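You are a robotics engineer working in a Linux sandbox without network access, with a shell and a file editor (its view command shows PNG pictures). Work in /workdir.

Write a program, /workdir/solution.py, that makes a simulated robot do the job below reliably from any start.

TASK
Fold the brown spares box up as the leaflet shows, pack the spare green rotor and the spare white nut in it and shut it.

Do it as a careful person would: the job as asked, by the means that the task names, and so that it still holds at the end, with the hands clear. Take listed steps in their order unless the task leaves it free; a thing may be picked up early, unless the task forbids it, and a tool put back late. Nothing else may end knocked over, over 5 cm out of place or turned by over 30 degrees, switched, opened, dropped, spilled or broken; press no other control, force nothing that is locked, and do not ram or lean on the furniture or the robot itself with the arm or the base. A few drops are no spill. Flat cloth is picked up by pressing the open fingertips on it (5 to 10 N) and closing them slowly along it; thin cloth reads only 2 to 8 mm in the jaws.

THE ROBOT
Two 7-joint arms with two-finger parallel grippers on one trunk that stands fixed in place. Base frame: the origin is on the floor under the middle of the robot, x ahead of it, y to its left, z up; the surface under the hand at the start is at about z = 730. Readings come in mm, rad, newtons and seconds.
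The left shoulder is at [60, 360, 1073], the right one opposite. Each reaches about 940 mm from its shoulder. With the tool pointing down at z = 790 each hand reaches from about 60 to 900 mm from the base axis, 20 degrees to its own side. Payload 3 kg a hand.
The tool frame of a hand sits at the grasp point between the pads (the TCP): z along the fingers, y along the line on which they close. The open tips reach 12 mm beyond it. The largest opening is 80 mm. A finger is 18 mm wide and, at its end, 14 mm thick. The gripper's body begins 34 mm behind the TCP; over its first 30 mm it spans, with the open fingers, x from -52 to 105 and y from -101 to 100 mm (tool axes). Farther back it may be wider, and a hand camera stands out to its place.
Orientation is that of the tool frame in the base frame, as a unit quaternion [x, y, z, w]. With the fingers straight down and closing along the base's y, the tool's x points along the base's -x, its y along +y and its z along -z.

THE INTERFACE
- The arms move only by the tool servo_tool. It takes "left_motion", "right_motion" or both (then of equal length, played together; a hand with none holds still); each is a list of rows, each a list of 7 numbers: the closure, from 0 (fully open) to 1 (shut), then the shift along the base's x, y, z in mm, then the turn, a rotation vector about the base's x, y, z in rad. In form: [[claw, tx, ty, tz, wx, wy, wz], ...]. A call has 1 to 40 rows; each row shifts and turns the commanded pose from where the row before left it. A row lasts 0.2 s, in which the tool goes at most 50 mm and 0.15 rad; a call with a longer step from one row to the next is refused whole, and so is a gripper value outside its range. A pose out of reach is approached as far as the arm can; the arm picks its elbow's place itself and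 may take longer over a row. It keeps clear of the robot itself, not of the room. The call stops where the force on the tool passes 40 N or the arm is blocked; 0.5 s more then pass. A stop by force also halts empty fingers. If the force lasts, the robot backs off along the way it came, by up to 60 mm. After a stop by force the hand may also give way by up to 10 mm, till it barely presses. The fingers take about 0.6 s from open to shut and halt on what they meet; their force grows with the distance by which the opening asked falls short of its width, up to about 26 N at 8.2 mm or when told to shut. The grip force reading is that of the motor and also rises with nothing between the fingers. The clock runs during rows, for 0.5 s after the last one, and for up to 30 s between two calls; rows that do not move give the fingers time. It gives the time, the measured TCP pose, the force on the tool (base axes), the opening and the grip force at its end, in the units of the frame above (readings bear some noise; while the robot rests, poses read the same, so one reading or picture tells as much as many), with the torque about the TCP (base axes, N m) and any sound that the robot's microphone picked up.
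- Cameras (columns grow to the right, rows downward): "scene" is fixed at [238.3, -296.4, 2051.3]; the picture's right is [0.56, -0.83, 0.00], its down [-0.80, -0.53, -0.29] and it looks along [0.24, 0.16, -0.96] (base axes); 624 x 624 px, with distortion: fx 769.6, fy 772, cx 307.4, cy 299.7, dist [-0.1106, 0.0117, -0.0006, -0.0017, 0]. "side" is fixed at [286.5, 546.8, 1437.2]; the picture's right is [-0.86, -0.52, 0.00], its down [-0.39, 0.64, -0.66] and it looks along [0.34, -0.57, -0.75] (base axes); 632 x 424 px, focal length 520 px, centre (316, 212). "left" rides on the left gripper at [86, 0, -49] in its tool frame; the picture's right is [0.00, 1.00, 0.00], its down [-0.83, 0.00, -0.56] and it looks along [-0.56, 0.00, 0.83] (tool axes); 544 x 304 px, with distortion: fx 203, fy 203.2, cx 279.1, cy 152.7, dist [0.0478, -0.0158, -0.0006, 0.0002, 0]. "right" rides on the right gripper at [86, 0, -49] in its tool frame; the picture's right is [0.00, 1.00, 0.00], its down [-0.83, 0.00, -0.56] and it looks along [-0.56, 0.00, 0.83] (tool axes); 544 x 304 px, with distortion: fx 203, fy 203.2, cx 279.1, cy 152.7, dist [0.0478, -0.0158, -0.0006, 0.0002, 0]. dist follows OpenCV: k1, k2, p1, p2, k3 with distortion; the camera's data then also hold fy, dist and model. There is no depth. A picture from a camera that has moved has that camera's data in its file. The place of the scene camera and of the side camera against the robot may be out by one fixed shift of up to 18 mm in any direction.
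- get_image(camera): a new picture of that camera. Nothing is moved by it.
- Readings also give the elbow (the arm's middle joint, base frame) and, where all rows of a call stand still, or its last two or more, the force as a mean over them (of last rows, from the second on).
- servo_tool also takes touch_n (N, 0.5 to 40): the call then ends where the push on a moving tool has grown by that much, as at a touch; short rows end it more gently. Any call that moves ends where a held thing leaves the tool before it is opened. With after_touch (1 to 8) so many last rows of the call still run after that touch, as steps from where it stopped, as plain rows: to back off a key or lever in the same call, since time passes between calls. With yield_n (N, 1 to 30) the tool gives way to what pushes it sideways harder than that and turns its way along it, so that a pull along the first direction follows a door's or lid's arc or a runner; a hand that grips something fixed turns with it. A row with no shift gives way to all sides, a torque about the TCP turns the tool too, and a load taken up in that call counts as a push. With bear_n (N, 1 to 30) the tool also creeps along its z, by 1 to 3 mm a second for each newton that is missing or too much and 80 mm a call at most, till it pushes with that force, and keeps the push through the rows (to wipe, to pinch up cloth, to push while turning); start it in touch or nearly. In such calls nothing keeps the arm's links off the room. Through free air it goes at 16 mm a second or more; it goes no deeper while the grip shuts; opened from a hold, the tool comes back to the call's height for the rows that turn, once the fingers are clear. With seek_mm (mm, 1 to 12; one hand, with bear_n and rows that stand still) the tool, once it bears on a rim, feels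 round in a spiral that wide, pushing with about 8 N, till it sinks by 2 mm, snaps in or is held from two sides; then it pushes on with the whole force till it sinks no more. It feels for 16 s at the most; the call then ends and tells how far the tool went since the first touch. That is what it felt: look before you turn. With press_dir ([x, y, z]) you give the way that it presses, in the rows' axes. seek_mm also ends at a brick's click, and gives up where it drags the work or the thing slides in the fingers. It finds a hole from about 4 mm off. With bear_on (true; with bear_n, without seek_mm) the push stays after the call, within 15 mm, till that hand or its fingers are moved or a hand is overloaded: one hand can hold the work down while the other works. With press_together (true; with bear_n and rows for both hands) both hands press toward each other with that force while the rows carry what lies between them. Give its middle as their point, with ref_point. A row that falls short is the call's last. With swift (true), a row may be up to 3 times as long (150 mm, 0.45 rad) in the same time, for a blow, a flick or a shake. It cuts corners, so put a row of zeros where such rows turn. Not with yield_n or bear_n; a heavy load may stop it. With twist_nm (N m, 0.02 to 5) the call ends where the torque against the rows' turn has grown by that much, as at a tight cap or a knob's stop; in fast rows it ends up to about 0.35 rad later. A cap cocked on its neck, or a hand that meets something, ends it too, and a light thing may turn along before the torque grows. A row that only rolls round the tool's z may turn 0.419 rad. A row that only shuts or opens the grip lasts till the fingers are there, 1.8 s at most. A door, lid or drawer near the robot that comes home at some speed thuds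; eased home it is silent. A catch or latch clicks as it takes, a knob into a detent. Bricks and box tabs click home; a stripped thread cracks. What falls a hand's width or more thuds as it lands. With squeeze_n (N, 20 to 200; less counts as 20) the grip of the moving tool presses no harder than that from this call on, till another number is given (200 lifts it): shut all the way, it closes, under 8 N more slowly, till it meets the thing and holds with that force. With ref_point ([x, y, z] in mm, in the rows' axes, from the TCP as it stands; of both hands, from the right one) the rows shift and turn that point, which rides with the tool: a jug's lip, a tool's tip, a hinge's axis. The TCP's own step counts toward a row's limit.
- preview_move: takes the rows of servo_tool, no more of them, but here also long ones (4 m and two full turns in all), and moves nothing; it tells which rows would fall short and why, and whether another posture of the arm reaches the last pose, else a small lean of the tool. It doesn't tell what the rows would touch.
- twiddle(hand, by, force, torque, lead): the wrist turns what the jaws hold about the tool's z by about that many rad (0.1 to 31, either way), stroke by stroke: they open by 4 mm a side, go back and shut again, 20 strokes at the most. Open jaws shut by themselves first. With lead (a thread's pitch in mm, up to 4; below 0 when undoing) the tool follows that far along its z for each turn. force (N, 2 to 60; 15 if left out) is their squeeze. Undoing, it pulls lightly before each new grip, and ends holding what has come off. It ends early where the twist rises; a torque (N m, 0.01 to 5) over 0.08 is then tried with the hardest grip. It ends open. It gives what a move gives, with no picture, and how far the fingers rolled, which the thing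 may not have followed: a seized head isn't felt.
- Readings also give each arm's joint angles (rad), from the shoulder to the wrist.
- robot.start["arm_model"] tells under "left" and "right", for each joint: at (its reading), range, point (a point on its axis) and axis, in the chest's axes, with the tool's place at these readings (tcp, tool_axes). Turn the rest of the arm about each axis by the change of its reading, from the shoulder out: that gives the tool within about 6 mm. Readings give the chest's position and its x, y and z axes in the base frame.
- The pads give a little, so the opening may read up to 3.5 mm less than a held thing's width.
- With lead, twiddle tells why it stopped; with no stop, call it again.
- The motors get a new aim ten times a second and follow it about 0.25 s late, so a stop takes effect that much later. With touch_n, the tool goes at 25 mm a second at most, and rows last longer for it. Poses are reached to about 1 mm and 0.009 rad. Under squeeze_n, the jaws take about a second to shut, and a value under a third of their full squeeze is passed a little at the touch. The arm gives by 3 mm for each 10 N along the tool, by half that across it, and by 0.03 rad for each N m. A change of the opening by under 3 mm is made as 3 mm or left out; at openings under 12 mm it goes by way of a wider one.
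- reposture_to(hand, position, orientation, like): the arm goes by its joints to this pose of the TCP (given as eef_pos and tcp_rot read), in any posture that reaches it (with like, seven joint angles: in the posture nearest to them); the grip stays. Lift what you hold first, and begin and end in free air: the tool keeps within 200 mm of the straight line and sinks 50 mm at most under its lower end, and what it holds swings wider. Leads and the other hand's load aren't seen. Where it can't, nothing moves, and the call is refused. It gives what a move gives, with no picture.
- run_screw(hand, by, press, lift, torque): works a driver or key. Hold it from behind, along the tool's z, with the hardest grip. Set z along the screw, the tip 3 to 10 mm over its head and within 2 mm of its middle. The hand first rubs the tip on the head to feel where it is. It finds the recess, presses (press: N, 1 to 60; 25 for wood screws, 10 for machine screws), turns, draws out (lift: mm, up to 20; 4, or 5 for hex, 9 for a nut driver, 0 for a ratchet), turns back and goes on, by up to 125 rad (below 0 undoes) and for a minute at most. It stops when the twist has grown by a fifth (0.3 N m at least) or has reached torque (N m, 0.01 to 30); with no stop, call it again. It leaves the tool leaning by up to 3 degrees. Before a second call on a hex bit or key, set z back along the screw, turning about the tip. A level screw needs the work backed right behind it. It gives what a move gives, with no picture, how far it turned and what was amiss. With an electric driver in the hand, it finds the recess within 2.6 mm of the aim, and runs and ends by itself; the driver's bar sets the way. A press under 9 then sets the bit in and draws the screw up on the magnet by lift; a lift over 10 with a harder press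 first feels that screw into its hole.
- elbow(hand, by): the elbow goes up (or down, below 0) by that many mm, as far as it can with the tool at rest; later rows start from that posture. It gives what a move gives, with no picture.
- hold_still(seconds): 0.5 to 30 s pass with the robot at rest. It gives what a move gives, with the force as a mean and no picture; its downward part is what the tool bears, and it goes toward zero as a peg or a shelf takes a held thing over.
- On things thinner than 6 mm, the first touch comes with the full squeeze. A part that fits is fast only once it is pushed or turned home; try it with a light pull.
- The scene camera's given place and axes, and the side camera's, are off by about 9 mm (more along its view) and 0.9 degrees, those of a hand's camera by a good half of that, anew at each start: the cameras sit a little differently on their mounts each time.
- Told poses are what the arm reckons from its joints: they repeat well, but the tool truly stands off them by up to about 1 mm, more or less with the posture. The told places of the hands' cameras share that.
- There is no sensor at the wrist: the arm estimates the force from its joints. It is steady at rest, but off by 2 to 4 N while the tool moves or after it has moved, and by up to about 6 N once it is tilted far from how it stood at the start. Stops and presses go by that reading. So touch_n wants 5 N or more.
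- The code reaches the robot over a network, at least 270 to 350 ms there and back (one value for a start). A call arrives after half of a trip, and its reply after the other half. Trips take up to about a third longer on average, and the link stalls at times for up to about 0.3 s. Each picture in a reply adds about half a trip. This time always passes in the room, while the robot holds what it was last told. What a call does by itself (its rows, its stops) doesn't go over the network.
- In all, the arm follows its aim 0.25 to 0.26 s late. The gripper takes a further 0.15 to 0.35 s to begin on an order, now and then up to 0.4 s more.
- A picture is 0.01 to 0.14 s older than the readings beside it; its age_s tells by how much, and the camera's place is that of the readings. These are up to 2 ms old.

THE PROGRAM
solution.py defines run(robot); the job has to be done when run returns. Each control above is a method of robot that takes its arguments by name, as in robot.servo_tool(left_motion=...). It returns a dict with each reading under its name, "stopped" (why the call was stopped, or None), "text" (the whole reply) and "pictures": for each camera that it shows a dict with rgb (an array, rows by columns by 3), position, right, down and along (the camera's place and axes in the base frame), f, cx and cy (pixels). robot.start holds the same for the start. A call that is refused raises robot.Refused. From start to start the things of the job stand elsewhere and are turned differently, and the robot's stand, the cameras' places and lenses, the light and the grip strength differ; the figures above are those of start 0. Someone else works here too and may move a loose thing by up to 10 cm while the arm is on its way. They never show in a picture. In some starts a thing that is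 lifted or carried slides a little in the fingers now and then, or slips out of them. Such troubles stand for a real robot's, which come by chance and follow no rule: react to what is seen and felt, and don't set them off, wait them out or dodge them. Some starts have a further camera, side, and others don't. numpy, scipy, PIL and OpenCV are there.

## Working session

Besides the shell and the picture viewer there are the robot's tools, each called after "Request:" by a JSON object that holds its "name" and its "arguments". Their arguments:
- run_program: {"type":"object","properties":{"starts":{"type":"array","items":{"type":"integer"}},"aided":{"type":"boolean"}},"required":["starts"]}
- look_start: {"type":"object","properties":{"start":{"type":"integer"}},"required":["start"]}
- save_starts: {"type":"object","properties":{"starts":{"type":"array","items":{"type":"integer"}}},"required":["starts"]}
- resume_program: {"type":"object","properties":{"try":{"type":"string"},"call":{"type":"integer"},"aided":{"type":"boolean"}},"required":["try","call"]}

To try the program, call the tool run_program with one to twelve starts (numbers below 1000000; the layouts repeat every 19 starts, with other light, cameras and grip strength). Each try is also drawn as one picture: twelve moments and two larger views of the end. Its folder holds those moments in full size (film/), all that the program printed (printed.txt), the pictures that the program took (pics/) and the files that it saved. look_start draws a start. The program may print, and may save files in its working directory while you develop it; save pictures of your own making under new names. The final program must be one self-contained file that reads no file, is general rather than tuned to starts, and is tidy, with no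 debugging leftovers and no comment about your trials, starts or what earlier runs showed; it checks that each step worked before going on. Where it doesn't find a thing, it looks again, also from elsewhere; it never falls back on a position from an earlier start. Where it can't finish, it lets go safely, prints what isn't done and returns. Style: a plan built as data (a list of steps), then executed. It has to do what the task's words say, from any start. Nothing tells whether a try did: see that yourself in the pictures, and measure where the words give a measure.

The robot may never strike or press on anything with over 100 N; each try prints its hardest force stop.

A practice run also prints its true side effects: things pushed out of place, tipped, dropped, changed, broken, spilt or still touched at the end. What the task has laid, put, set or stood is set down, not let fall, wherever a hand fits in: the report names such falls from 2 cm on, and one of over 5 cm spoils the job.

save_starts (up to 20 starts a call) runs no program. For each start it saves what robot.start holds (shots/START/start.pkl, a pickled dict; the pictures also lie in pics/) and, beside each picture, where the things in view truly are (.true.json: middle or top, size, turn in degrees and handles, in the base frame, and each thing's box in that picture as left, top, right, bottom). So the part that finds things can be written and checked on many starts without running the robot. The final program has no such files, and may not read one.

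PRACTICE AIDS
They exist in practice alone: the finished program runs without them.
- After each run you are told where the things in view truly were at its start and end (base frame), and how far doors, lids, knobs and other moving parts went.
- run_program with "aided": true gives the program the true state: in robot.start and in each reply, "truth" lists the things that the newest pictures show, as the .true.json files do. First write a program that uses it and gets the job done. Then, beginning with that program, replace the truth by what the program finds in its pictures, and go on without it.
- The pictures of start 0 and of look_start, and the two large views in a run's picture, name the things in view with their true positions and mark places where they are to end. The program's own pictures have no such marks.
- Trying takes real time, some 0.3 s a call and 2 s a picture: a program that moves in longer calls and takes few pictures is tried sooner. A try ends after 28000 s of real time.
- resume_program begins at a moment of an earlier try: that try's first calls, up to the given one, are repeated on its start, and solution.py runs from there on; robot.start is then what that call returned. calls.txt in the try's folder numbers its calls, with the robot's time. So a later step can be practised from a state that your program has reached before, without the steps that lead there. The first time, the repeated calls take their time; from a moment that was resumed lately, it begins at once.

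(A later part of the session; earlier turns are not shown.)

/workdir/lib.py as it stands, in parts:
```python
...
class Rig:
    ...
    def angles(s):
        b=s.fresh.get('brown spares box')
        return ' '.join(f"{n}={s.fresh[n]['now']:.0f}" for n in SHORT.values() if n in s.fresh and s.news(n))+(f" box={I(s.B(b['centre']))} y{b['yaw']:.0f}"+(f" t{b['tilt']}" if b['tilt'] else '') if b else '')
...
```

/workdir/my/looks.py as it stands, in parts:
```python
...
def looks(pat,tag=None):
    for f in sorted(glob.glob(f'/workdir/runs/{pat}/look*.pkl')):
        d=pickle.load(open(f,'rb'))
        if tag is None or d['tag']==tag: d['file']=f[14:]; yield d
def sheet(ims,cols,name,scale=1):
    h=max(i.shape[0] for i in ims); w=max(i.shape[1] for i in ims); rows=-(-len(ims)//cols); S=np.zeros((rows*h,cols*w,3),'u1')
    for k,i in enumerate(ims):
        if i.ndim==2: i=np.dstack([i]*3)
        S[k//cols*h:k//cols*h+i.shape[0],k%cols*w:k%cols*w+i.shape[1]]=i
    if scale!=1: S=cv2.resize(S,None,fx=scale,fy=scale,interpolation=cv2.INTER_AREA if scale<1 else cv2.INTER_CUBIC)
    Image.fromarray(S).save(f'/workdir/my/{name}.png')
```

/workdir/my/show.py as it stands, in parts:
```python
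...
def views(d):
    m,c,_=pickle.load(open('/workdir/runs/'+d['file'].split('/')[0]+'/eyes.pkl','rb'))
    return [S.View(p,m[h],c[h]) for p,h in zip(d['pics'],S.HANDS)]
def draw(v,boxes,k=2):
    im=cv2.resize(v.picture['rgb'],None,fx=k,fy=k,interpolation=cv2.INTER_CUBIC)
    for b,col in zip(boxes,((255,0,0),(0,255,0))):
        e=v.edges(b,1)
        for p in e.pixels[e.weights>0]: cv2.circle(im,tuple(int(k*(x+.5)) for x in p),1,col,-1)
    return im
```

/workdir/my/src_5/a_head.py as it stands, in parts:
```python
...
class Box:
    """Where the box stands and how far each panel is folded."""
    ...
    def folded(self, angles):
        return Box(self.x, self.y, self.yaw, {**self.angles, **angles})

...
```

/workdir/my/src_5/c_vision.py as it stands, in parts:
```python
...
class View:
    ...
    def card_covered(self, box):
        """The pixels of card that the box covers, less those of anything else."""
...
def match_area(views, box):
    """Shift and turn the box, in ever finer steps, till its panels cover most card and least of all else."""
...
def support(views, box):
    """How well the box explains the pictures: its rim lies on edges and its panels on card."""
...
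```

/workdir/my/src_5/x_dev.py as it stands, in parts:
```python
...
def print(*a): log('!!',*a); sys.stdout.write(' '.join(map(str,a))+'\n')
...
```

View /workdir/my/scenes0.png

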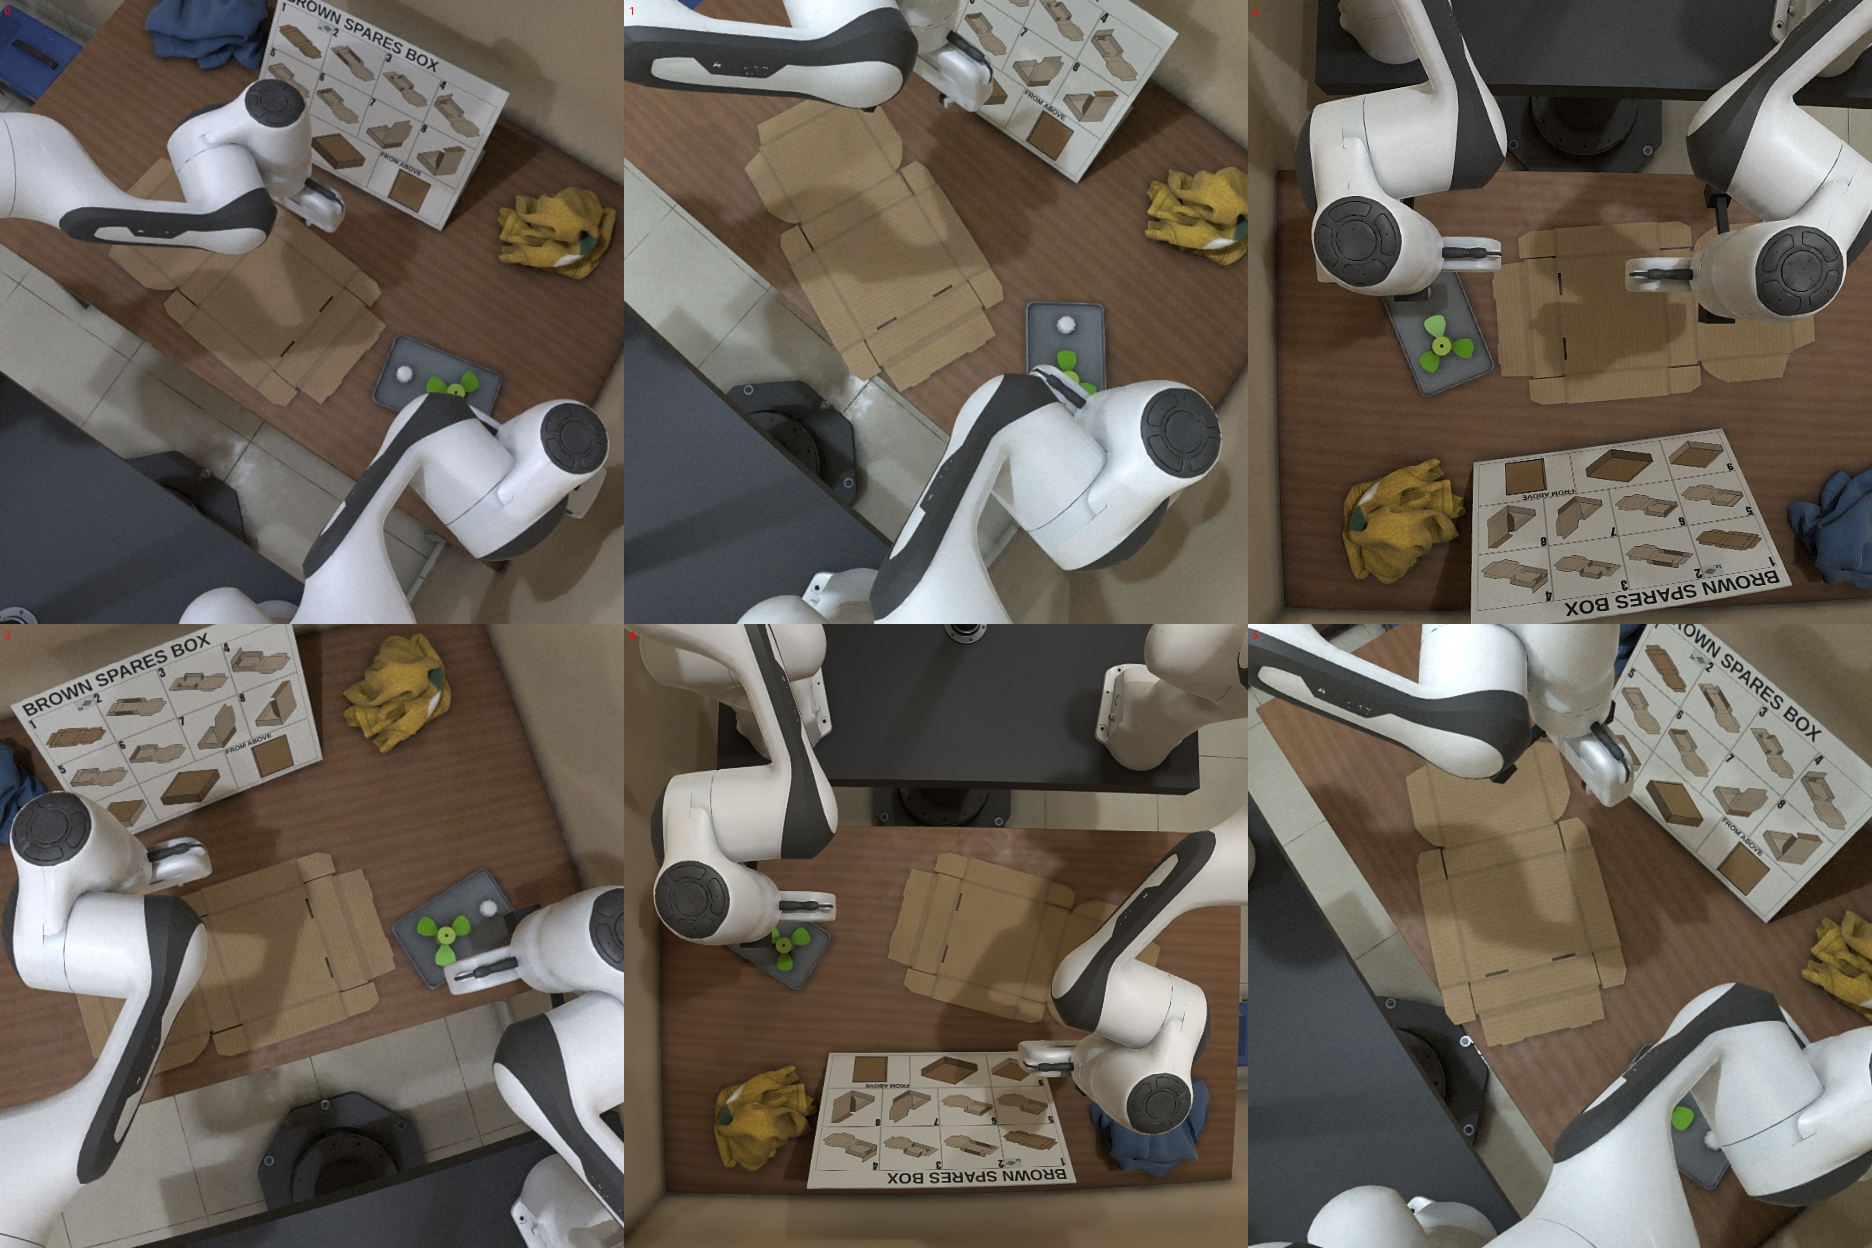

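```bash
cd /workdir; ./B
```

```text
(no output)
```

Request:
{"name": "run_program", "arguments": {"starts": [61,62,63,64], "aided": true}}

```text
start 61: the program ran to its end; ended at 791 s after 329 calls; force stops 1, the hardest at 40 N; side effects: none; picture: runs/126_start61/film.png
truly, at the start (base frame, mm): brown spares box middle [476.0, 54.0, 731.0], turned -15.0 degrees; spare green rotor middle [496.0, -352.0, 746.0], turned -2.0 degrees; brown spares box inside top [476.0, 56.0, 733.0], turned -15.0 degrees; spare white nut middle [441.0, -430.0, 743.0], turned -32.0 degrees; spares box leaflet middle [798.0, -57.0, 863.0], turned -90.0 degrees; brown spares box right side middle [592.0, 23.0, 731.0], turned to 0.0 degrees (shut 90.0, open 0.0); brown spares box right back ear middle [621.0, 132.0, 731.0], turned to 0.0 degrees (shut 90.0, open 0.0); grey tray middle [474.0, -377.0, 735.0], turned -32.0 degrees; brown spares box right front ear middle [563.0, -88.0, 731.0], turned to -0.0 degrees (shut 90.0, open 0.0); brown spares box back wall middle [505.0, 164.0, 731.0], turned to -0.0 degrees (shut 90.0, open 0.0); brown spares box right lid wing middle [641.0, 243.0, 731.0], turned to 0.0 degrees (shut 90.0, open 0.0); brown spares box front wall middle [447.0, -55.0, 731.0], turned to -0.0 degrees (shut 90.0, open 0.0); brown spares box wall top middle [439.0, -81.0, 731.0], turned to -0.0 degrees (shut 90.0, open 0.0); brown spares box lid middle [533.0, 268.0, 731.0], turned to 0.0 degrees (shut 90.0, open 0.0); yellow t-shirt middle [829.0, -403.0, 765.0], its own corners (two of the hem, then the upper outer ends) [[910.0, -407.0, 732.0], [834.0, -426.0, 731.0], [813.0, -304.0, 731.0], [890.0, -476.0, 733.0]], the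 middle of its top edge [738.0, -350.0, 732.0], 17% lying open; brown spares box inner wall middle [433.0, -107.0, 731.0], turned to -0.0 degrees (shut 90.0, open 0.0)
truly, at the end (base frame, mm): brown spares box middle [532.0, 7.0, 731.0], turned -2.0 degrees; spare green rotor middle [510.0, 12.0, 745.0], turned 34.0 degrees; brown spares box inside top [533.0, 8.0, 733.0], turned -2.0 degrees; spare white nut middle [588.0, 6.0, 742.0], turned 33.0 degrees; brown spares box wall top middle [530.0, -79.0, 780.0], turned to 82.9 degrees (shut 90.0, open 0.0); brown spares box front wall middle [529.0, -83.0, 756.0], turned to 89.4 degrees (shut 90.0, open 0.0); brown spares box inner wall middle [530.0, -76.0, 757.0], turned to 96.2 degrees (shut 90.0, open 0.0); brown spares box lid flap middle [530.0, -72.0, 753.0], turned to 86.9 degrees (shut 90.0, open 0.0); brown spares box right front ear middle [597.0, -82.0, 756.0], turned to 89.6 degrees (shut 90.0, open 0.0); brown spares box left front ear middle [462.0, -77.0, 756.0], turned to 89.6 degrees (shut 90.0, open 0.0); brown spares box lid middle [533.0, 12.0, 776.0], turned to 93.1 degrees (shut 90.0, open 0.0); brown spares box right lid wing middle [624.0, 7.0, 758.0], turned to 90.9 degrees (shut 90.0, open 0.0); brown spares box right side middle [629.0, 3.0, 756.0], turned to 89.5 degrees (shut 90.0, open 0.0); brown spares box left lid wing middle [441.0, 13.0, 758.0], turned to 91.3 degrees (shut 90.0, open 0.0); brown spares box left side middle [436.0, 10.0, 756.0], turned to 89.5 degrees (shut 90.0, open 0.0); brown spares box back wall middle [535.0, 96.0, 756.0], turned to 89.1 degrees (shut 90.0, open 0.0)
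truly, parts that move: brown spares box right side turns from 90 (shut) to 0 (open) degrees: 0 at the start, 0 to 161 on the way, 89.5 at the end; brown spares box right back ear turns from 90 (shut) to 0 (open) degrees: 0 at the start, -78.4 to 169.5 on the way, 89.5 at the end; brown spares box right front ear turns from 90 (shut) to 0 (open) degrees: -0 at the start, -78.4 to 166.4 on the way, 89.6 at the end; brown spares box back wall turns from 90 (shut) to 0 (open) degrees: -0 at the start, -0.2 to 90.5 on the way, 89.1 at the end; brown spares box right lid wing turns from 90 (shut) to 0 (open) degrees: 0 at the start, 0 to 172 on the way, 90.9 at the end; brown spares box front wall turns from 90 (shut) to 0 (open) degrees: -0 at the start, -0 to 91.5 on the way, 89.4 at the end; brown spares box wall top turns from 90 (shut) to 0 (open) degrees: -0 at the start, -0.8 to 89.3 on the way, 82.9 at the end; brown spares box lid turns from 90 (shut) to 0 (open) degrees: 0 at the start, -1.2 to 93.1 on the way, 93.1 at the end
While trying to roll the front wall over the ears: stopped in row 1 (right hand): the held thing left the tool; the commanded pose is now the measured one
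The box is folded, packed and shut.

start 62: the program ran to its end; ended at 747 s after 309 calls; force stops 0; side effects: none; picture: runs/126_start62/film.png
truly, at the start (base frame, mm): brown spares box middle [422.0, -3.0, 731.0], turned -21.0 degrees; spare green rotor middle [434.0, -360.0, 746.0], turned 50.0 degrees; brown spares box inside top [423.0, -2.0, 733.0], turned -21.0 degrees; spare white nut middle [461.0, -452.0, 743.0], turned 20.0 degrees; grey tray middle [440.0, -393.0, 735.0], turned 20.0 degrees; brown spares box right back ear middle [575.0, 58.0, 731.0], turned to 0.0 degrees (shut 90.0, open 0.0); brown spares box right side middle [534.0, -47.0, 731.0], turned to 0.0 degrees (shut 90.0, open 0.0); spares box leaflet middle [800.0, -20.0, 863.0], turned -82.0 degrees; brown spares box back wall middle [463.0, 102.0, 731.0], turned to -0.0 degrees (shut 90.0, open 0.0); brown spares box right lid wing middle [607.0, 165.0, 731.0], turned to 0.0 degrees (shut 90.0, open 0.0); brown spares box right front ear middle [492.0, -154.0, 731.0], turned to -0.0 degrees (shut 90.0, open 0.0); brown spares box lid middle [503.0, 203.0, 731.0], turned to 0.0 degrees (shut 90.0, open 0.0); brown spares box inner wall middle [361.0, -159.0, 731.0], turned to 0.0 degrees (shut 90.0, open 0.0); brown spares box wall top middle [371.0, -134.0, 731.0], turned to -0.0 degrees (shut 90.0, open 0.0); brown spares box front wall middle [381.0, -109.0, 731.0], turned to -0.0 degrees (shut 90.0, open 0.0); brown spares box left back ear middle [351.0, 146.0, 731.0], turned to 0.0 degrees (shut 90.0, open 0.0)
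truly, at the end (base frame, mm): brown spares box middle [532.0, 5.0, 731.0], turned -2.0 degrees; spare green rotor middle [505.0, 15.0, 745.0], turned 91.0 degrees; brown spares box inside top [532.0, 7.0, 733.0], turned -2.0 degrees; spare white nut middle [588.0, 7.0, 742.0], turned 88.0 degrees; brown spares box wall top middle [529.0, -81.0, 780.0], turned to 86.3 degrees (shut 90.0, open 0.0); brown spares box front wall middle [529.0, -84.0, 756.0], turned to 89.4 degrees (shut 90.0, open 0.0); brown spares box inner wall middle [529.0, -77.0, 756.0], turned to 92.9 degrees (shut 90.0, open 0.0); brown spares box lid flap middle [530.0, -73.0, 754.0], turned to 87.2 degrees (shut 90.0, open 0.0); brown spares box right front ear middle [597.0, -83.0, 756.0], turned to 89.6 degrees (shut 90.0, open 0.0); brown spares box left front ear middle [462.0, -78.0, 756.0], turned to 89.6 degrees (shut 90.0, open 0.0); brown spares box lid middle [533.0, 11.0, 777.0], turned to 92.9 degrees (shut 90.0, open 0.0); brown spares box right lid wing middle [624.0, 5.0, 758.0], turned to 91.0 degrees (shut 90.0, open 0.0); brown spares box right side middle [629.0, 1.0, 756.0], turned to 89.4 degrees (shut 90.0, open 0.0); brown spares box left lid wing middle [441.0, 12.0, 758.0], turned to 91.5 degrees (shut 90.0, open 0.0); brown spares box left side middle [436.0, 8.0, 756.0], turned to 89.4 degrees (shut 90.0, open 0.0); brown spares box back wall middle [536.0, 94.0, 756.0], turned to 89.0 degrees (shut 90.0, open 0.0)
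truly, parts that move: brown spares box right back ear turns from 90 (shut) to 0 (open) degrees: 0 at the start, -78.5 to 168 on the way, 89.5 at the end; brown spares box right side turns from 90 (shut) to 0 (open) degrees: 0 at the start, 0 to 161 on the way, 89.4 at the end; brown spares box back wall turns from 90 (shut) to 0 (open) degrees: -0 at the start, -0.2 to 90.5 on the way, 89 at the end; brown spares box right lid wing turns from 90 (shut) to 0 (open) degrees: 0 at the start, 0 to 172 on the way, 91 at the end; brown spares box right front ear turns from 90 (shut) to 0 (open) degrees: -0 at the start, -78.6 to 166.3 on the way, 89.6 at the end; brown spares box lid turns from 90 (shut) to 0 (open) degrees: 0 at the start, -1.1 to 92.9 on the way, 92.9 at the end; brown spares box inner wall turns from 90 (shut) to 0 (open) degrees: 0 at the start, -1.3 to 110.3 on the way, 92.9 at the end; brown spares box wall top turns from 90 (shut) to 0 (open) degrees: -0 at the start, -0.7 to 89.7 on the way, 86.3 at the end
The box is folded, packed and shut.

start 63: the program ran to its end; ended at 725 s after 317 calls; force stops 1, the hardest at 40 N; side effects: none; picture: runs/126_start63/film.png
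truly, at the start (base frame, mm): brown spares box middle [511.0, 91.0, 731.0], turned -6.0 degrees; spare green rotor middle [403.0, -259.0, 746.0], turned 165.0 degrees; brown spares box inside top [511.0, 93.0, 733.0], turned -6.0 degrees; spare white nut middle [475.0, -195.0, 743.0], turned 135.0 degrees; grey tray middle [431.0, -239.0, 735.0], turned 135.0 degrees; brown spares box right back ear middle [642.0, 191.0, 731.0], turned to 0.0 degrees (shut 90.0, open 0.0); brown spares box back wall middle [522.0, 204.0, 731.0], turned to -0.0 degrees (shut 90.0, open 0.0); brown spares box right lid wing middle [644.0, 303.0, 731.0], turned to 0.0 degrees (shut 90.0, open 0.0); brown spares box right side middle [631.0, 79.0, 731.0], turned to 0.0 degrees (shut 90.0, open 0.0); brown spares box lid middle [533.0, 312.0, 731.0], turned to 0.0 degrees (shut 90.0, open 0.0); spares box leaflet middle [798.0, -10.0, 863.0], turned -102.0 degrees; brown spares box inner wall middle [494.0, -75.0, 731.0], turned to -0.0 degrees (shut 90.0, open 0.0); brown spares box left back ear middle [402.0, 216.0, 731.0], turned to 0.0 degrees (shut 90.0, open 0.0); brown spares box wall top middle [496.0, -49.0, 731.0], turned to -0.0 degrees (shut 90.0, open 0.0); brown spares box left lid wing middle [424.0, 326.0, 731.0], turned to 0.0 degrees (shut 90.0, open 0.0); brown spares box lid flap middle [544.0, 414.0, 731.0], turned to 0.0 degrees (shut 90.0, open 0.0)
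truly, at the end (base frame, mm): brown spares box middle [533.0, 9.0, 731.0], turned -2.0 degrees; spare green rotor middle [500.0, 12.0, 745.0], turned 167.0 degrees; brown spares box inside top [533.0, 10.0, 733.0], turned -2.0 degrees; spare white nut middle [589.0, 11.0, 742.0], turned 136.0 degrees; brown spares box wall top middle [531.0, -77.0, 780.0], turned to 87.3 degrees (shut 90.0, open 0.0); brown spares box front wall middle [531.0, -81.0, 756.0], turned to 89.4 degrees (shut 90.0, open 0.0); brown spares box inner wall middle [531.0, -73.0, 756.0], turned to 91.9 degrees (shut 90.0, open 0.0); brown spares box lid flap middle [531.0, -69.0, 754.0], turned to 86.2 degrees (shut 90.0, open 0.0); brown spares box right front ear middle [598.0, -79.0, 756.0], turned to 89.6 degrees (shut 90.0, open 0.0); brown spares box left front ear middle [464.0, -75.0, 756.0], turned to 89.6 degrees (shut 90.0, open 0.0); brown spares box lid middle [533.0, 15.0, 776.0], turned to 93.7 degrees (shut 90.0, open 0.0); brown spares box right lid wing middle [625.0, 10.0, 758.0], turned to 90.9 degrees (shut 90.0, open 0.0); brown spares box right side middle [630.0, 6.0, 756.0], turned to 89.9 degrees (shut 90.0, open 0.0); brown spares box left lid wing middle [442.0, 15.0, 758.0], turned to 91.1 degrees (shut 90.0, open 0.0); brown spares box left side middle [437.0, 11.0, 756.0], turned to 89.9 degrees (shut 90.0, open 0.0); grey tray middle [431.0, -239.0, 735.0], turned 135.0 degrees
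truly, parts that move: brown spares box right back ear turns from 90 (shut) to 0 (open) degrees: 0 at the start, -77.9 to 167.2 on the way, 89.5 at the end; brown spares box back wall turns from 90 (shut) to 0 (open) degrees: -0 at the start, -0.2 to 90.5 on the way, 88.4 at the end; brown spares box right lid wing turns from 90 (shut) to 0 (open) degrees: 0 at the start, 0 to 172 on the way, 90.9 at the end; brown spares box right side turns from 90 (shut) to 0 (open) degrees: 0 at the start, 0 to 160.8 on the way, 89.9 at the end; brown spares box lid turns from 90 (shut) to 0 (open) degrees: 0 at the start, -1.2 to 93.7 on the way, 93.7 at the end; brown spares box inner wall turns from 90 (shut) to 0 (open) degrees: -0 at the start, -1.4 to 108.6 on the way, 91.9 at the end; brown spares box left back ear turns from 90 (shut) to 0 (open) degrees: 0 at the start, -78.9 to 170 on the way, 89.5 at the end; brown spares box wall top turns from 90 (shut) to 0 (open) degrees: -0 at the start, -1.1 to 90.8 on the way, 87.3 at the end
The box is folded, packed and shut.

start 64: the program ran to its end; ended at 758 s after 332 calls; force stops 0; side effects: none; picture: runs/126_start64/film.png
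truly, at the start (base frame, mm): brown spares box middle [641.0, -5.0, 731.0], turned 3.0 degrees; spare green rotor middle [570.0, -367.0, 746.0], turned 75.0 degrees; brown spares box inside top [641.0, -3.0, 733.0], turned 3.0 degrees; spare white nut middle [633.0, -439.0, 743.0], turned 45.0 degrees; brown spares box back wall middle [634.0, 108.0, 731.0], turned to -0.0 degrees (shut 90.0, open 0.0); brown spares box lid middle [627.0, 216.0, 731.0], turned to 0.0 degrees (shut 90.0, open 0.0); brown spares box right back ear middle [754.0, 115.0, 731.0], turned to 0.0 degrees (shut 90.0, open 0.0); brown spares box right lid wing middle [738.0, 226.0, 731.0], turned to 0.0 degrees (shut 90.0, open 0.0); brown spares box left back ear middle [514.0, 100.0, 731.0], turned to 0.0 degrees (shut 90.0, open 0.0); brown spares box left lid wing middle [517.0, 212.0, 731.0], turned to 0.0 degrees (shut 90.0, open 0.0); grey tray middle [590.0, -395.0, 735.0], turned 45.0 degrees; brown spares box right side middle [761.0, 2.0, 731.0], turned to 0.0 degrees (shut 90.0, open 0.0); brown spares box lid flap middle [621.0, 319.0, 731.0], turned to 0.0 degrees (shut 90.0, open 0.0); brown spares box left side middle [520.0, -12.0, 731.0], turned to 0.0 degrees (shut 90.0, open 0.0); brown spares box front wall middle [647.0, -118.0, 731.0], turned to -0.0 degrees (shut 90.0, open 0.0); brown spares box right front ear middle [768.0, -112.0, 731.0], turned to -0.0 degrees (shut 90.0, open 0.0)
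truly, at the end (base frame, mm): brown spares box middle [594.0, 36.0, 731.0], turned -2.0 degrees; spare green rotor middle [562.0, 46.0, 745.0], turned 122.0 degrees; brown spares box inside top [594.0, 38.0, 733.0], turned -2.0 degrees; spare white nut middle [649.0, 38.0, 742.0], turned 112.0 degrees; brown spares box wall top middle [590.0, -50.0, 780.0], turned to 83.1 degrees (shut 90.0, open 0.0); brown spares box front wall middle [590.0, -53.0, 756.0], turned to 89.4 degrees (shut 90.0, open 0.0); brown spares box inner wall middle [590.0, -46.0, 757.0], turned to 96.0 degrees (shut 90.0, open 0.0); brown spares box lid flap middle [591.0, -42.0, 754.0], turned to 86.7 degrees (shut 90.0, open 0.0); brown spares box right front ear middle [658.0, -53.0, 756.0], turned to 89.6 degrees (shut 90.0, open 0.0); brown spares box left front ear middle [523.0, -47.0, 756.0], turned to 89.6 degrees (shut 90.0, open 0.0); brown spares box lid middle [594.0, 42.0, 777.0], turned to 93.3 degrees (shut 90.0, open 0.0); brown spares box right lid wing middle [686.0, 36.0, 758.0], turned to 90.8 degrees (shut 90.0, open 0.0); brown spares box right side middle [690.0, 32.0, 756.0], turned to 89.4 degrees (shut 90.0, open 0.0); brown spares box left lid wing middle [504.0, 43.0, 758.0], turned to 95.7 degrees (shut 90.0, open 0.0); brown spares box left side middle [497.0, 40.0, 756.0], turned to 89.4 degrees (shut 90.0, open 0.0); brown spares box back wall middle [597.0, 126.0, 756.0], turned to 88.6 degrees (shut 90.0, open 0.0)
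truly, parts that move: brown spares box back wall turns from 90 (shut) to 0 (open) degrees: -0 at the start, -0.2 to 90.5 on the way, 88.6 at the end; brown spares box lid turns from 90 (shut) to 0 (open) degrees: 0 at the start, -1.2 to 93.3 on the way, 93.3 at the end; brown spares box right back ear turns from 90 (shut) to 0 (open) degrees: 0 at the start, -76.7 to 169.1 on the way, 89.5 at the end; brown spares box right lid wing turns from 90 (shut) to 0 (open) degrees: 0 at the start, 0 to 172 on the way, 90.8 at the end; brown spares box left back ear turns from 90 (shut) to 0 (open) degrees: 0 at the start, -78.9 to 168 on the way, 89.5 at the end; brown spares box left lid wing turns from 90 (shut) to 0 (open) degrees: 0 at the start, 0 to 172 on the way, 95.7 at the end; brown spares box right side turns from 90 (shut) to 0 (open) degrees: 0 at the start, 0 to 160.5 on the way, 89.4 at the end; brown spares box lid flap turns from 90 (shut) to 0 (open) degrees: 0 at the start, 0 to 131.7 on the way, 86.7 at the end
While trying to fold the back wall: stopped in row 7 (left hand): the held thing left the tool; the commanded pose is now the measured one
The box is folded, packed and shut.
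```

```bash
cd /workdir; C=330 my/S 126; for s in 61 62 63 64; do echo s$s; awk '/^== fold the back/{f=1} /^== bend the far/{f=0} f' runs/126_start$s/log.txt | grep -v "reposture\|stand_back\|lift_off" | sed -E 's/ [LR]:(cube|cam|body)-[A-Z]+-?[0-9]+//g'| cut -c1-170; done
```

```text
126_start62
   stand far side up | slide to 450,-15 [-13, -10, 20, 40, 72] | @450,-14 y0.3 err 0.4,-0.1,0.3 q0.98 c0 | @449,-16 y-0.5 err 0.0,-0.7,-0.1 RS=90(92) RF=-43(-40) RB=-40(-40) q0.98 c0
   turn back ears in | slide to 495,20 [31, -31, -4, -5, 27] | @495,20 y0.1 err -0.1,-0.6,0.1 q0.98 c0 | @495,20 y0.1 err -0.3,-0.8,0.1 LB=82(88) RB=80(87) q0.87 c0
   bend near wing up | slide to 535,20 [50, 11, 31, 15, -11] | @535,20 y0.3 err 0.6,0.1,-0.2 q0.94 c2 | @533,19 y0.2 err 0.2,-0.3,0.2 BW=30(26) LID=-5(-0) LW=91(92) q0.95 c2
   shut lid | @532,5 y-2.3 err 0.1,0.0,-0.1 BW=89(89) LID=92(93) q0.92 c2 | !! The box is folded, packed and shut.
126_start63
   stand far side up | slide to 440,105 [-11, 20, 30, 50, 82] | @439,104 y-0.0 err -0.7,0.3,-0.0 q0.99 c0 | @438,103 y-0.7 err -0.6,0.1,-0.0 RS=91(92) RF=-40(-39) RB=-37(-39) q0.98 c0
   turn back ears in | slide to 495,100 [44, -4, -20, -5, 27] | @494,100 y-0.1 err -0.6,0.2,-0.1 q0.99 c0 | @494,100 y-0.1 err -1.1,0.2,-0.1 LB=91(88) RB=79(87) q0.88 c0
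   roll front wall ov | [323]lock_front_wall:STOP l40 | @494,101 y-0.1 err 0.0,-0.3,-0.1 FW=85(89) WT=122(90) IW=65(89) LS=91(90) RS=90(90) LF=88(90) RF=88(90) q0.97 c2
   bend near wing up | slide to 535,20 [55, 38, 37, 11, -13] | @534,21 y-0.0 err 0.1,0.5,-0.0 q0.95 c2 | @532,20 y-0.2 err 0.2,0.2,-0.2 BW=29(26) LID=-4(-0) LW=89(91) q0.96 c2
   shut lid | @532,10 y-1.6 err -0.9,0.6,0.1 BW=91(88) LID=92(94) q0.97 c2 | !! The box is folded, packed and shut.
126_start64
   stand far side up | slide to 600,20 [-8, -8, -8, -12, -12] | @600,20 y0.1 err 0.1,0.0,0.1 q0.99 c0 | @600,18 y-0.9 err 0.6,0.6,0.2 RS=90(91) RF=-36(-38) RB=-13(-38) q0.99 c0
   fold back wall | [364]roll_to:STOP lthe held thing left the tool;  | !!  stopped in row 7 (left hand): the held thing left the tool; the co | @600,54 y-0.9 err -0.1,0.9,0.2 BW=-1(-0) LID=1(0) q0.97 c2 | @600,55 y-0.8 err -0.1,2.0,0.3 BW=28(26) LID=-3(-1) q0.97 c2
   bend near wing up | @595,82 y0.5 err -1.6,30.8,1.2 BW=43(26) LID=-13(-0) LW=124(91) q0.49 c2 | @596,52 y-0.5 err -0.6,1.2,0.1 BW=29(26) LID=-4(-0) LW=107(91) q0.96 c2 | @595,51 y-0.7 err 0.6,2.2,0.0 BW=29(26) LID=-4(-0) LW=93(96) q0.96 c2
   pack nut | spot nut None 633,-439,743 | @594,50 y-0.6 err 0.9,1.1,0.1 q0.96 c2
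   shut lid | @593,37 y-2.2 err -0.6,0.5,0.1 BW=89(89) LID=92(93) q0.90 c2 | !! The box is folded, packed and shut.
126_start61
   stand far side up | slide to 450,20 [-15, -10, 20, 40, 72] | @451,20 y0.1 err 0.9,0.1,0.1 q0.99 c0 | [113]pry:STOP l40 | @448,19 y-0.6 err 1.0,-0.1,0.1 RS=91(92) RF=-42(-40) RB=-39(-40) q0.99 c0
   turn back ears in | slide to 505,20 [42, -23, -23, -15, 17] | @506,20 y0.3 err 1.0,0.2,0.3 q0.99 c0 | @505,20 y0.2 err 0.2,-0.2,0.2 LB=92(86) RB=81(88) q0.92 c0
   roll front wall ov | [331]lock_front_wall:STOP rthe held thing left the tool;  | [332]lock_front_wall:STOP rthe held thing left the tool;  | !!  stopped in row 1 (right hand): the held thing left the tool; the c | @506,15 y0.0 err 0.8,0.4,0.0 FW=54(51) WT=4(37) IW=92(60) LS=91(88) RS=87(88) LF=90(87) RF=97(86) q0.95 c0 | @506,15
   bend near wing up | slide to 535,20 [53, 11, 11, 15, -13] | @536,22 y-0.1 err 0.8,0.7,-0.1 q0.96 c2 | @533,20 y-0.2 err 0.3,-0.3,-0.2 BW=29(26) LID=-4(-0) LW=89(91) q0.97 c2
   shut lid | @533,7 y-2.0 err 0.5,-0.4,-0.2 BW=88(89) LID=93(93) q0.91 c2 | !! The box is folded, packed and shut.
s61
== fold the back wall
[438] reach  L 0,-85,44 e 0,0,0 F 0,-1,1 w34.1 |
[441] take_wall  L 0,-85,44 e 0,0,0 F 1,-1,0 w8.8 |
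[443] roll_to  L 0,-49,117 e 0,0,1 F 0,0,-2 w9.4 | IW=92 BW=14 box=-1,12 y-0 t23
[447] roll_to  L 0,123,180 e 0,1,1 F 3,-2,3 w9.4 | BW=83 LB=89 box=0,89 y-0 t84
[452] roll_to  L 0,-85,45 e 0,0,1 F 2,0,2 w9.4 | WT=86 IW=95 BW=26 LB=86
[455] leave_wall  L 0,-85,80 e 0,0,0 F 1,0,-2 w34.2 |
>> at 506,16 y-0.3 err 0.2,-0.1,-0.3 BW=28(26) LID=-3(-1) q0.97 clicks 2
s62
== fold the back wall
[393] reach  L 0,-86,44 e 0,-1,1 F 1,0,-1 w33.6 |
[395] take_wall  L 0,-86,44 e 0,0,1 F 1,0,-1 w9.1 |
[398] roll_to  L 0,-49,117 e 0,0,1 F 1,-1,0 w9.4 | BW=13 box=0,13 y-0 t23
[402] roll_to  L 0,123,180 e 0,1,1 F 1,0,-1 w9.4 | IW=91 BW=83 RB=89 box=0,90 y-0 t84
[407] roll_to  L 0,-86,45 e 0,0,1 F -3,0,4 w9.4 | BW=27 RB=86
[410] leave_wall  L 0,-85,80 e 0,1,0 F 0,-1,0 w34.3 |
>> at 494,19 y0.3 err 0.1,-0.7,0.3 BW=29(27) LID=-4(-1) q0.96 clicks 2
s63
== fold the back wall
[380] reach  L 0,-86,44 e 0,0,0 F -2,0,0 w34.2 |
[382] take_wall  L 0,-85,44 e 0,0,0 F -2,1,-2 w9.4 | WT=89
[385] roll_to  L 0,-49,117 e 0,0,1 F 1,1,2 w9.7 | BW=14 LID=9 box=0,12 y0 t23
[389] roll_to  L -1,122,180 e -1,0,1 F 1,6,4 w9.5 | BW=83 LID=0 RB=89 box=-1,89 y0 t84
[394] roll_to  L 0,-85,44 e 0,0,1 F 0,1,2 w9.4 | IW=91 BW=26 LID=-1 RB=86
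[397] leave_wall  L 0,-85,80 e 0,0,0 F -1,1,-1 w34.3 |
>> at 493,102 y0.0 err -0.0,0.8,0.0 BW=28(26) LID=-3(-1) q0.97 clicks 2
s64
== fold the back wall
[360] reach  L 0,-86,44 e 0,0,0 F 0,0,1 w34.5 |
[362] take_wall  L 0,-86,44 e 0,0,0 F -1,1,5 w9.3 | IW=92
[364] roll_to  L 0,-49,117 e 0,0,0 F 0,1,-1 stopped in row 7 (left hand): the held thing left the tool; the commanded pose is now the measured one | WT=87 box=0,23 y-0
[366] roll_to  L 0,-85,43 e 0,1,0 F 0,0,2 | box=0,23 y-0
[369] leave_wall  L -1,-85,80 e -1,1,0 F 1,-2,-1 w33.9 | box=0,36 y-0
!! While trying to fold the back wall: stopped in row 7 (left hand): the held thing left the tool; the commanded pose is now the measured one
>> at 600,54 y-0.9 err -0.1,0.9,0.2 BW=-1(-0) LID=1(0) q0.97 clicks 2
[395] reach  L -1,-86,44 e -1,-1,1 F 0,-1,1 w33.6 |
[397] take_wall  L 0,-86,44 e 0,0,0 F 1,0,1 w9.3 | IW=94
[399] roll_to  L 0,-50,117 e 0,-1,1 F 0,-1,-1 w9.3 | BW=14 LID=9 box=0,11 y-0 t23
[403] roll_to  L 0,122,180 e 0,0,1 F 3,0,6 w9.3 | BW=83 LID=1 RB=89 LB=89 box=1,88 y-0 t84
[408] roll_to  L 0,-86,45 e 0,0,2 F 0,-1,3 w9.3 | WT=84 IW=96 BW=26 LID=-1 RB=86 LB=86
[411] leave_wall  L 0,-86,80 e 0,0,0 F 1,0,-2 w34.2 |
>> at 600,55 y-0.8 err -0.1,2.0,0.3 BW=28(26) LID=-3(-1) q0.97 clicks 2
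```

```bash
cd /workdir; cat my/looks.py | head -60; cat my/show.py | head -40; python3 - <<'E'
import pickle,glob
for f in sorted(glob.glob('runs/126_start64/look*.pkl')):
    d=pickle.load(open(f,'rb')); print(f[-10:],d['tag'],[round(x,1) for x in d['fit'][:3]] if 'fit' in d else '')
E
```

```text
import sys; sys.path.insert(0,'/workdir')
import glob,pickle,numpy as np,cv2
from PIL import Image
def looks(pat,tag=None):
    for f in sorted(glob.glob(f'/workdir/runs/{pat}/look*.pkl')):
        d=pickle.load(open(f,'rb'))
        if tag is None or d['tag']==tag: d['file']=f[14:]; yield d
def sheet(ims,cols,name,scale=1):
    h=max(i.shape[0] for i in ims); w=max(i.shape[1] for i in ims); rows=-(-len(ims)//cols); S=np.zeros((rows*h,cols*w,3),'u1')
    for k,i in enumerate(ims):
        if i.ndim==2: i=np.dstack([i]*3)
        S[k//cols*h:k//cols*h+i.shape[0],k%cols*w:k%cols*w+i.shape[1]]=i
    if scale!=1: S=cv2.resize(S,None,fx=scale,fy=scale,interpolation=cv2.INTER_AREA if scale<1 else cv2.INTER_CUBIC)
    Image.fromarray(S).save(f'/workdir/my/{name}.png')
# show(look dict): pictures with the fitted (red) and the true (green) rim
import sys; sys.path[:0]=['/workdir','/workdir/my']
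from looks import *
import solution as S
def views(d):
    m,c,_=pickle.load(open('/workdir/runs/'+d['file'].split('/')[0]+'/eyes.pkl','rb'))
    return [S.View(p,m[h],c[h]) for p,h in zip(d['pics'],S.HANDS)]
def draw(v,boxes,k=2):
    im=cv2.resize(v.picture['rgb'],None,fx=k,fy=k,interpolation=cv2.INTER_CUBIC)
    for b,col in zip(boxes,((255,0,0),(0,255,0))):
        e=v.edges(b,1)
        for p in e.pixels[e.weights>0]: cv2.circle(im,tuple(int(k*(x+.5)) for x in p),1,col,-1)
    return im
look01.pkl survey 
look02.pkl stand the near side up [np.float64(639.4), np.float64(-5.3), np.float64(3.0)]
look03.pkl stand the far side up [np.float64(600.1), np.float64(20.0), np.float64(0.1)]
look04.pkl stand the far side up [np.float64(599.6), np.float64(17.6), np.float64(-0.9)]
look05.pkl turn the back ears in [np.float64(598.9), np.float64(17.5), np.float64(-0.9)]
look06.pkl turn the front ears in [np.float64(599.2), np.float64(17.3), np.float64(-0.9)]
look07.pkl roll the front wall over the ears [np.float64(599.6), np.float64(16.6), np.float64(-0.8)]
look08.pkl fold the back wall [np.float64(599.9), np.float64(53.9), np.float64(-0.9)]
look09.pkl fold the back wall [np.float64(599.9), np.float64(55.0), np.float64(-0.8)]
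look10.pkl bend the far wing up [np.float64(600.7), np.float64(54.5), np.float64(-0.5)]
look11.pkl bend the near wing up [np.float64(595.4), np.float64(81.8), np.float64(0.5)]
look12.pkl bend the near wing up [np.float64(596.4), np.float64(52.2), np.float64(-0.5)]
look13.pkl bend the near wing up [np.float64(594.6), np.float64(51.2), np.float64(-0.7)]
look14.pkl bend the flap up [np.float64(593.9), np.float64(50.0), np.float64(-0.6)]
look15.pkl spot rotor 
look16.pkl spot rotor 
look17.pkl pack the rotor [np.float64(594.1), np.float64(50.2), np.float64(-0.6)]
look18.pkl spot rotor 
look19.pkl spot nut 
look20.pkl spot nut 
look21.pkl spot nut 
look22.pkl pack the nut [np.float64(593.9), np.float64(50.1), np.float64(-0.6)]
look23.pkl spot nut 
look24.pkl shut the lid [np.float64(593.4), np.float64(36.5), np.float64(-2.2)]
```

```bash
cd /workdir; python3 - <<'E'
import sys; sys.path[:0]=['/workdir','/workdir/my']
from show import *
L={d['file'][-10:-4]:d for d in looks('126_start64')}
ims=[]
for k in ('look11','look12'):
    d=L[k]; V=views(d); t=S.Box(*d['true']); f=S.Box(*d['fit'])
    t=f.folded({n:a for n,a in t.angles.items() if n in d['expected']}); t.x,t.y,t.yaw=d['true'][:3]
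    g=S.Box(*d['guess'])
    print(k,'guess',np.round(d['guess'][:3],1),'support true',S.support(V,t),'fit',S.support(V,f))
    for gg in (g,g.folded(d['expected'])):
        a=S.match_area(V,gg); print('  area',round(a.x-t.x,1),round(a.y-t.y,1),round(a.yaw-t.yaw,1),[round(sum(v.card_covered(b) for v in V)) for b in (a,t)])
    ims+=[draw(v,(f,t),1) for v in V]
    if k=='look11': ims+=[(255*v.card).astype('u1') for v in V]
sheet(ims,2,'a',1.4)
E
```

```text
look11 guess [ 6.007e+02  5.450e+01 -5.000e-01] support true 803.7852232723063 fit 576.8281997806448
  area -3.3 45.5 1.5 [15028, 43841]
  area -6.3 51.5 -2.2 [10376, 43841]
look12 guess [ 6.007e+02  5.450e+01 -5.000e-01] support true 719.7123473506729 fit 717.1154037038359
  area 10.7 7.5 -0.6 [31880, 39973]
  area 0.7 0.5 0.1 [39690, 39973]
```

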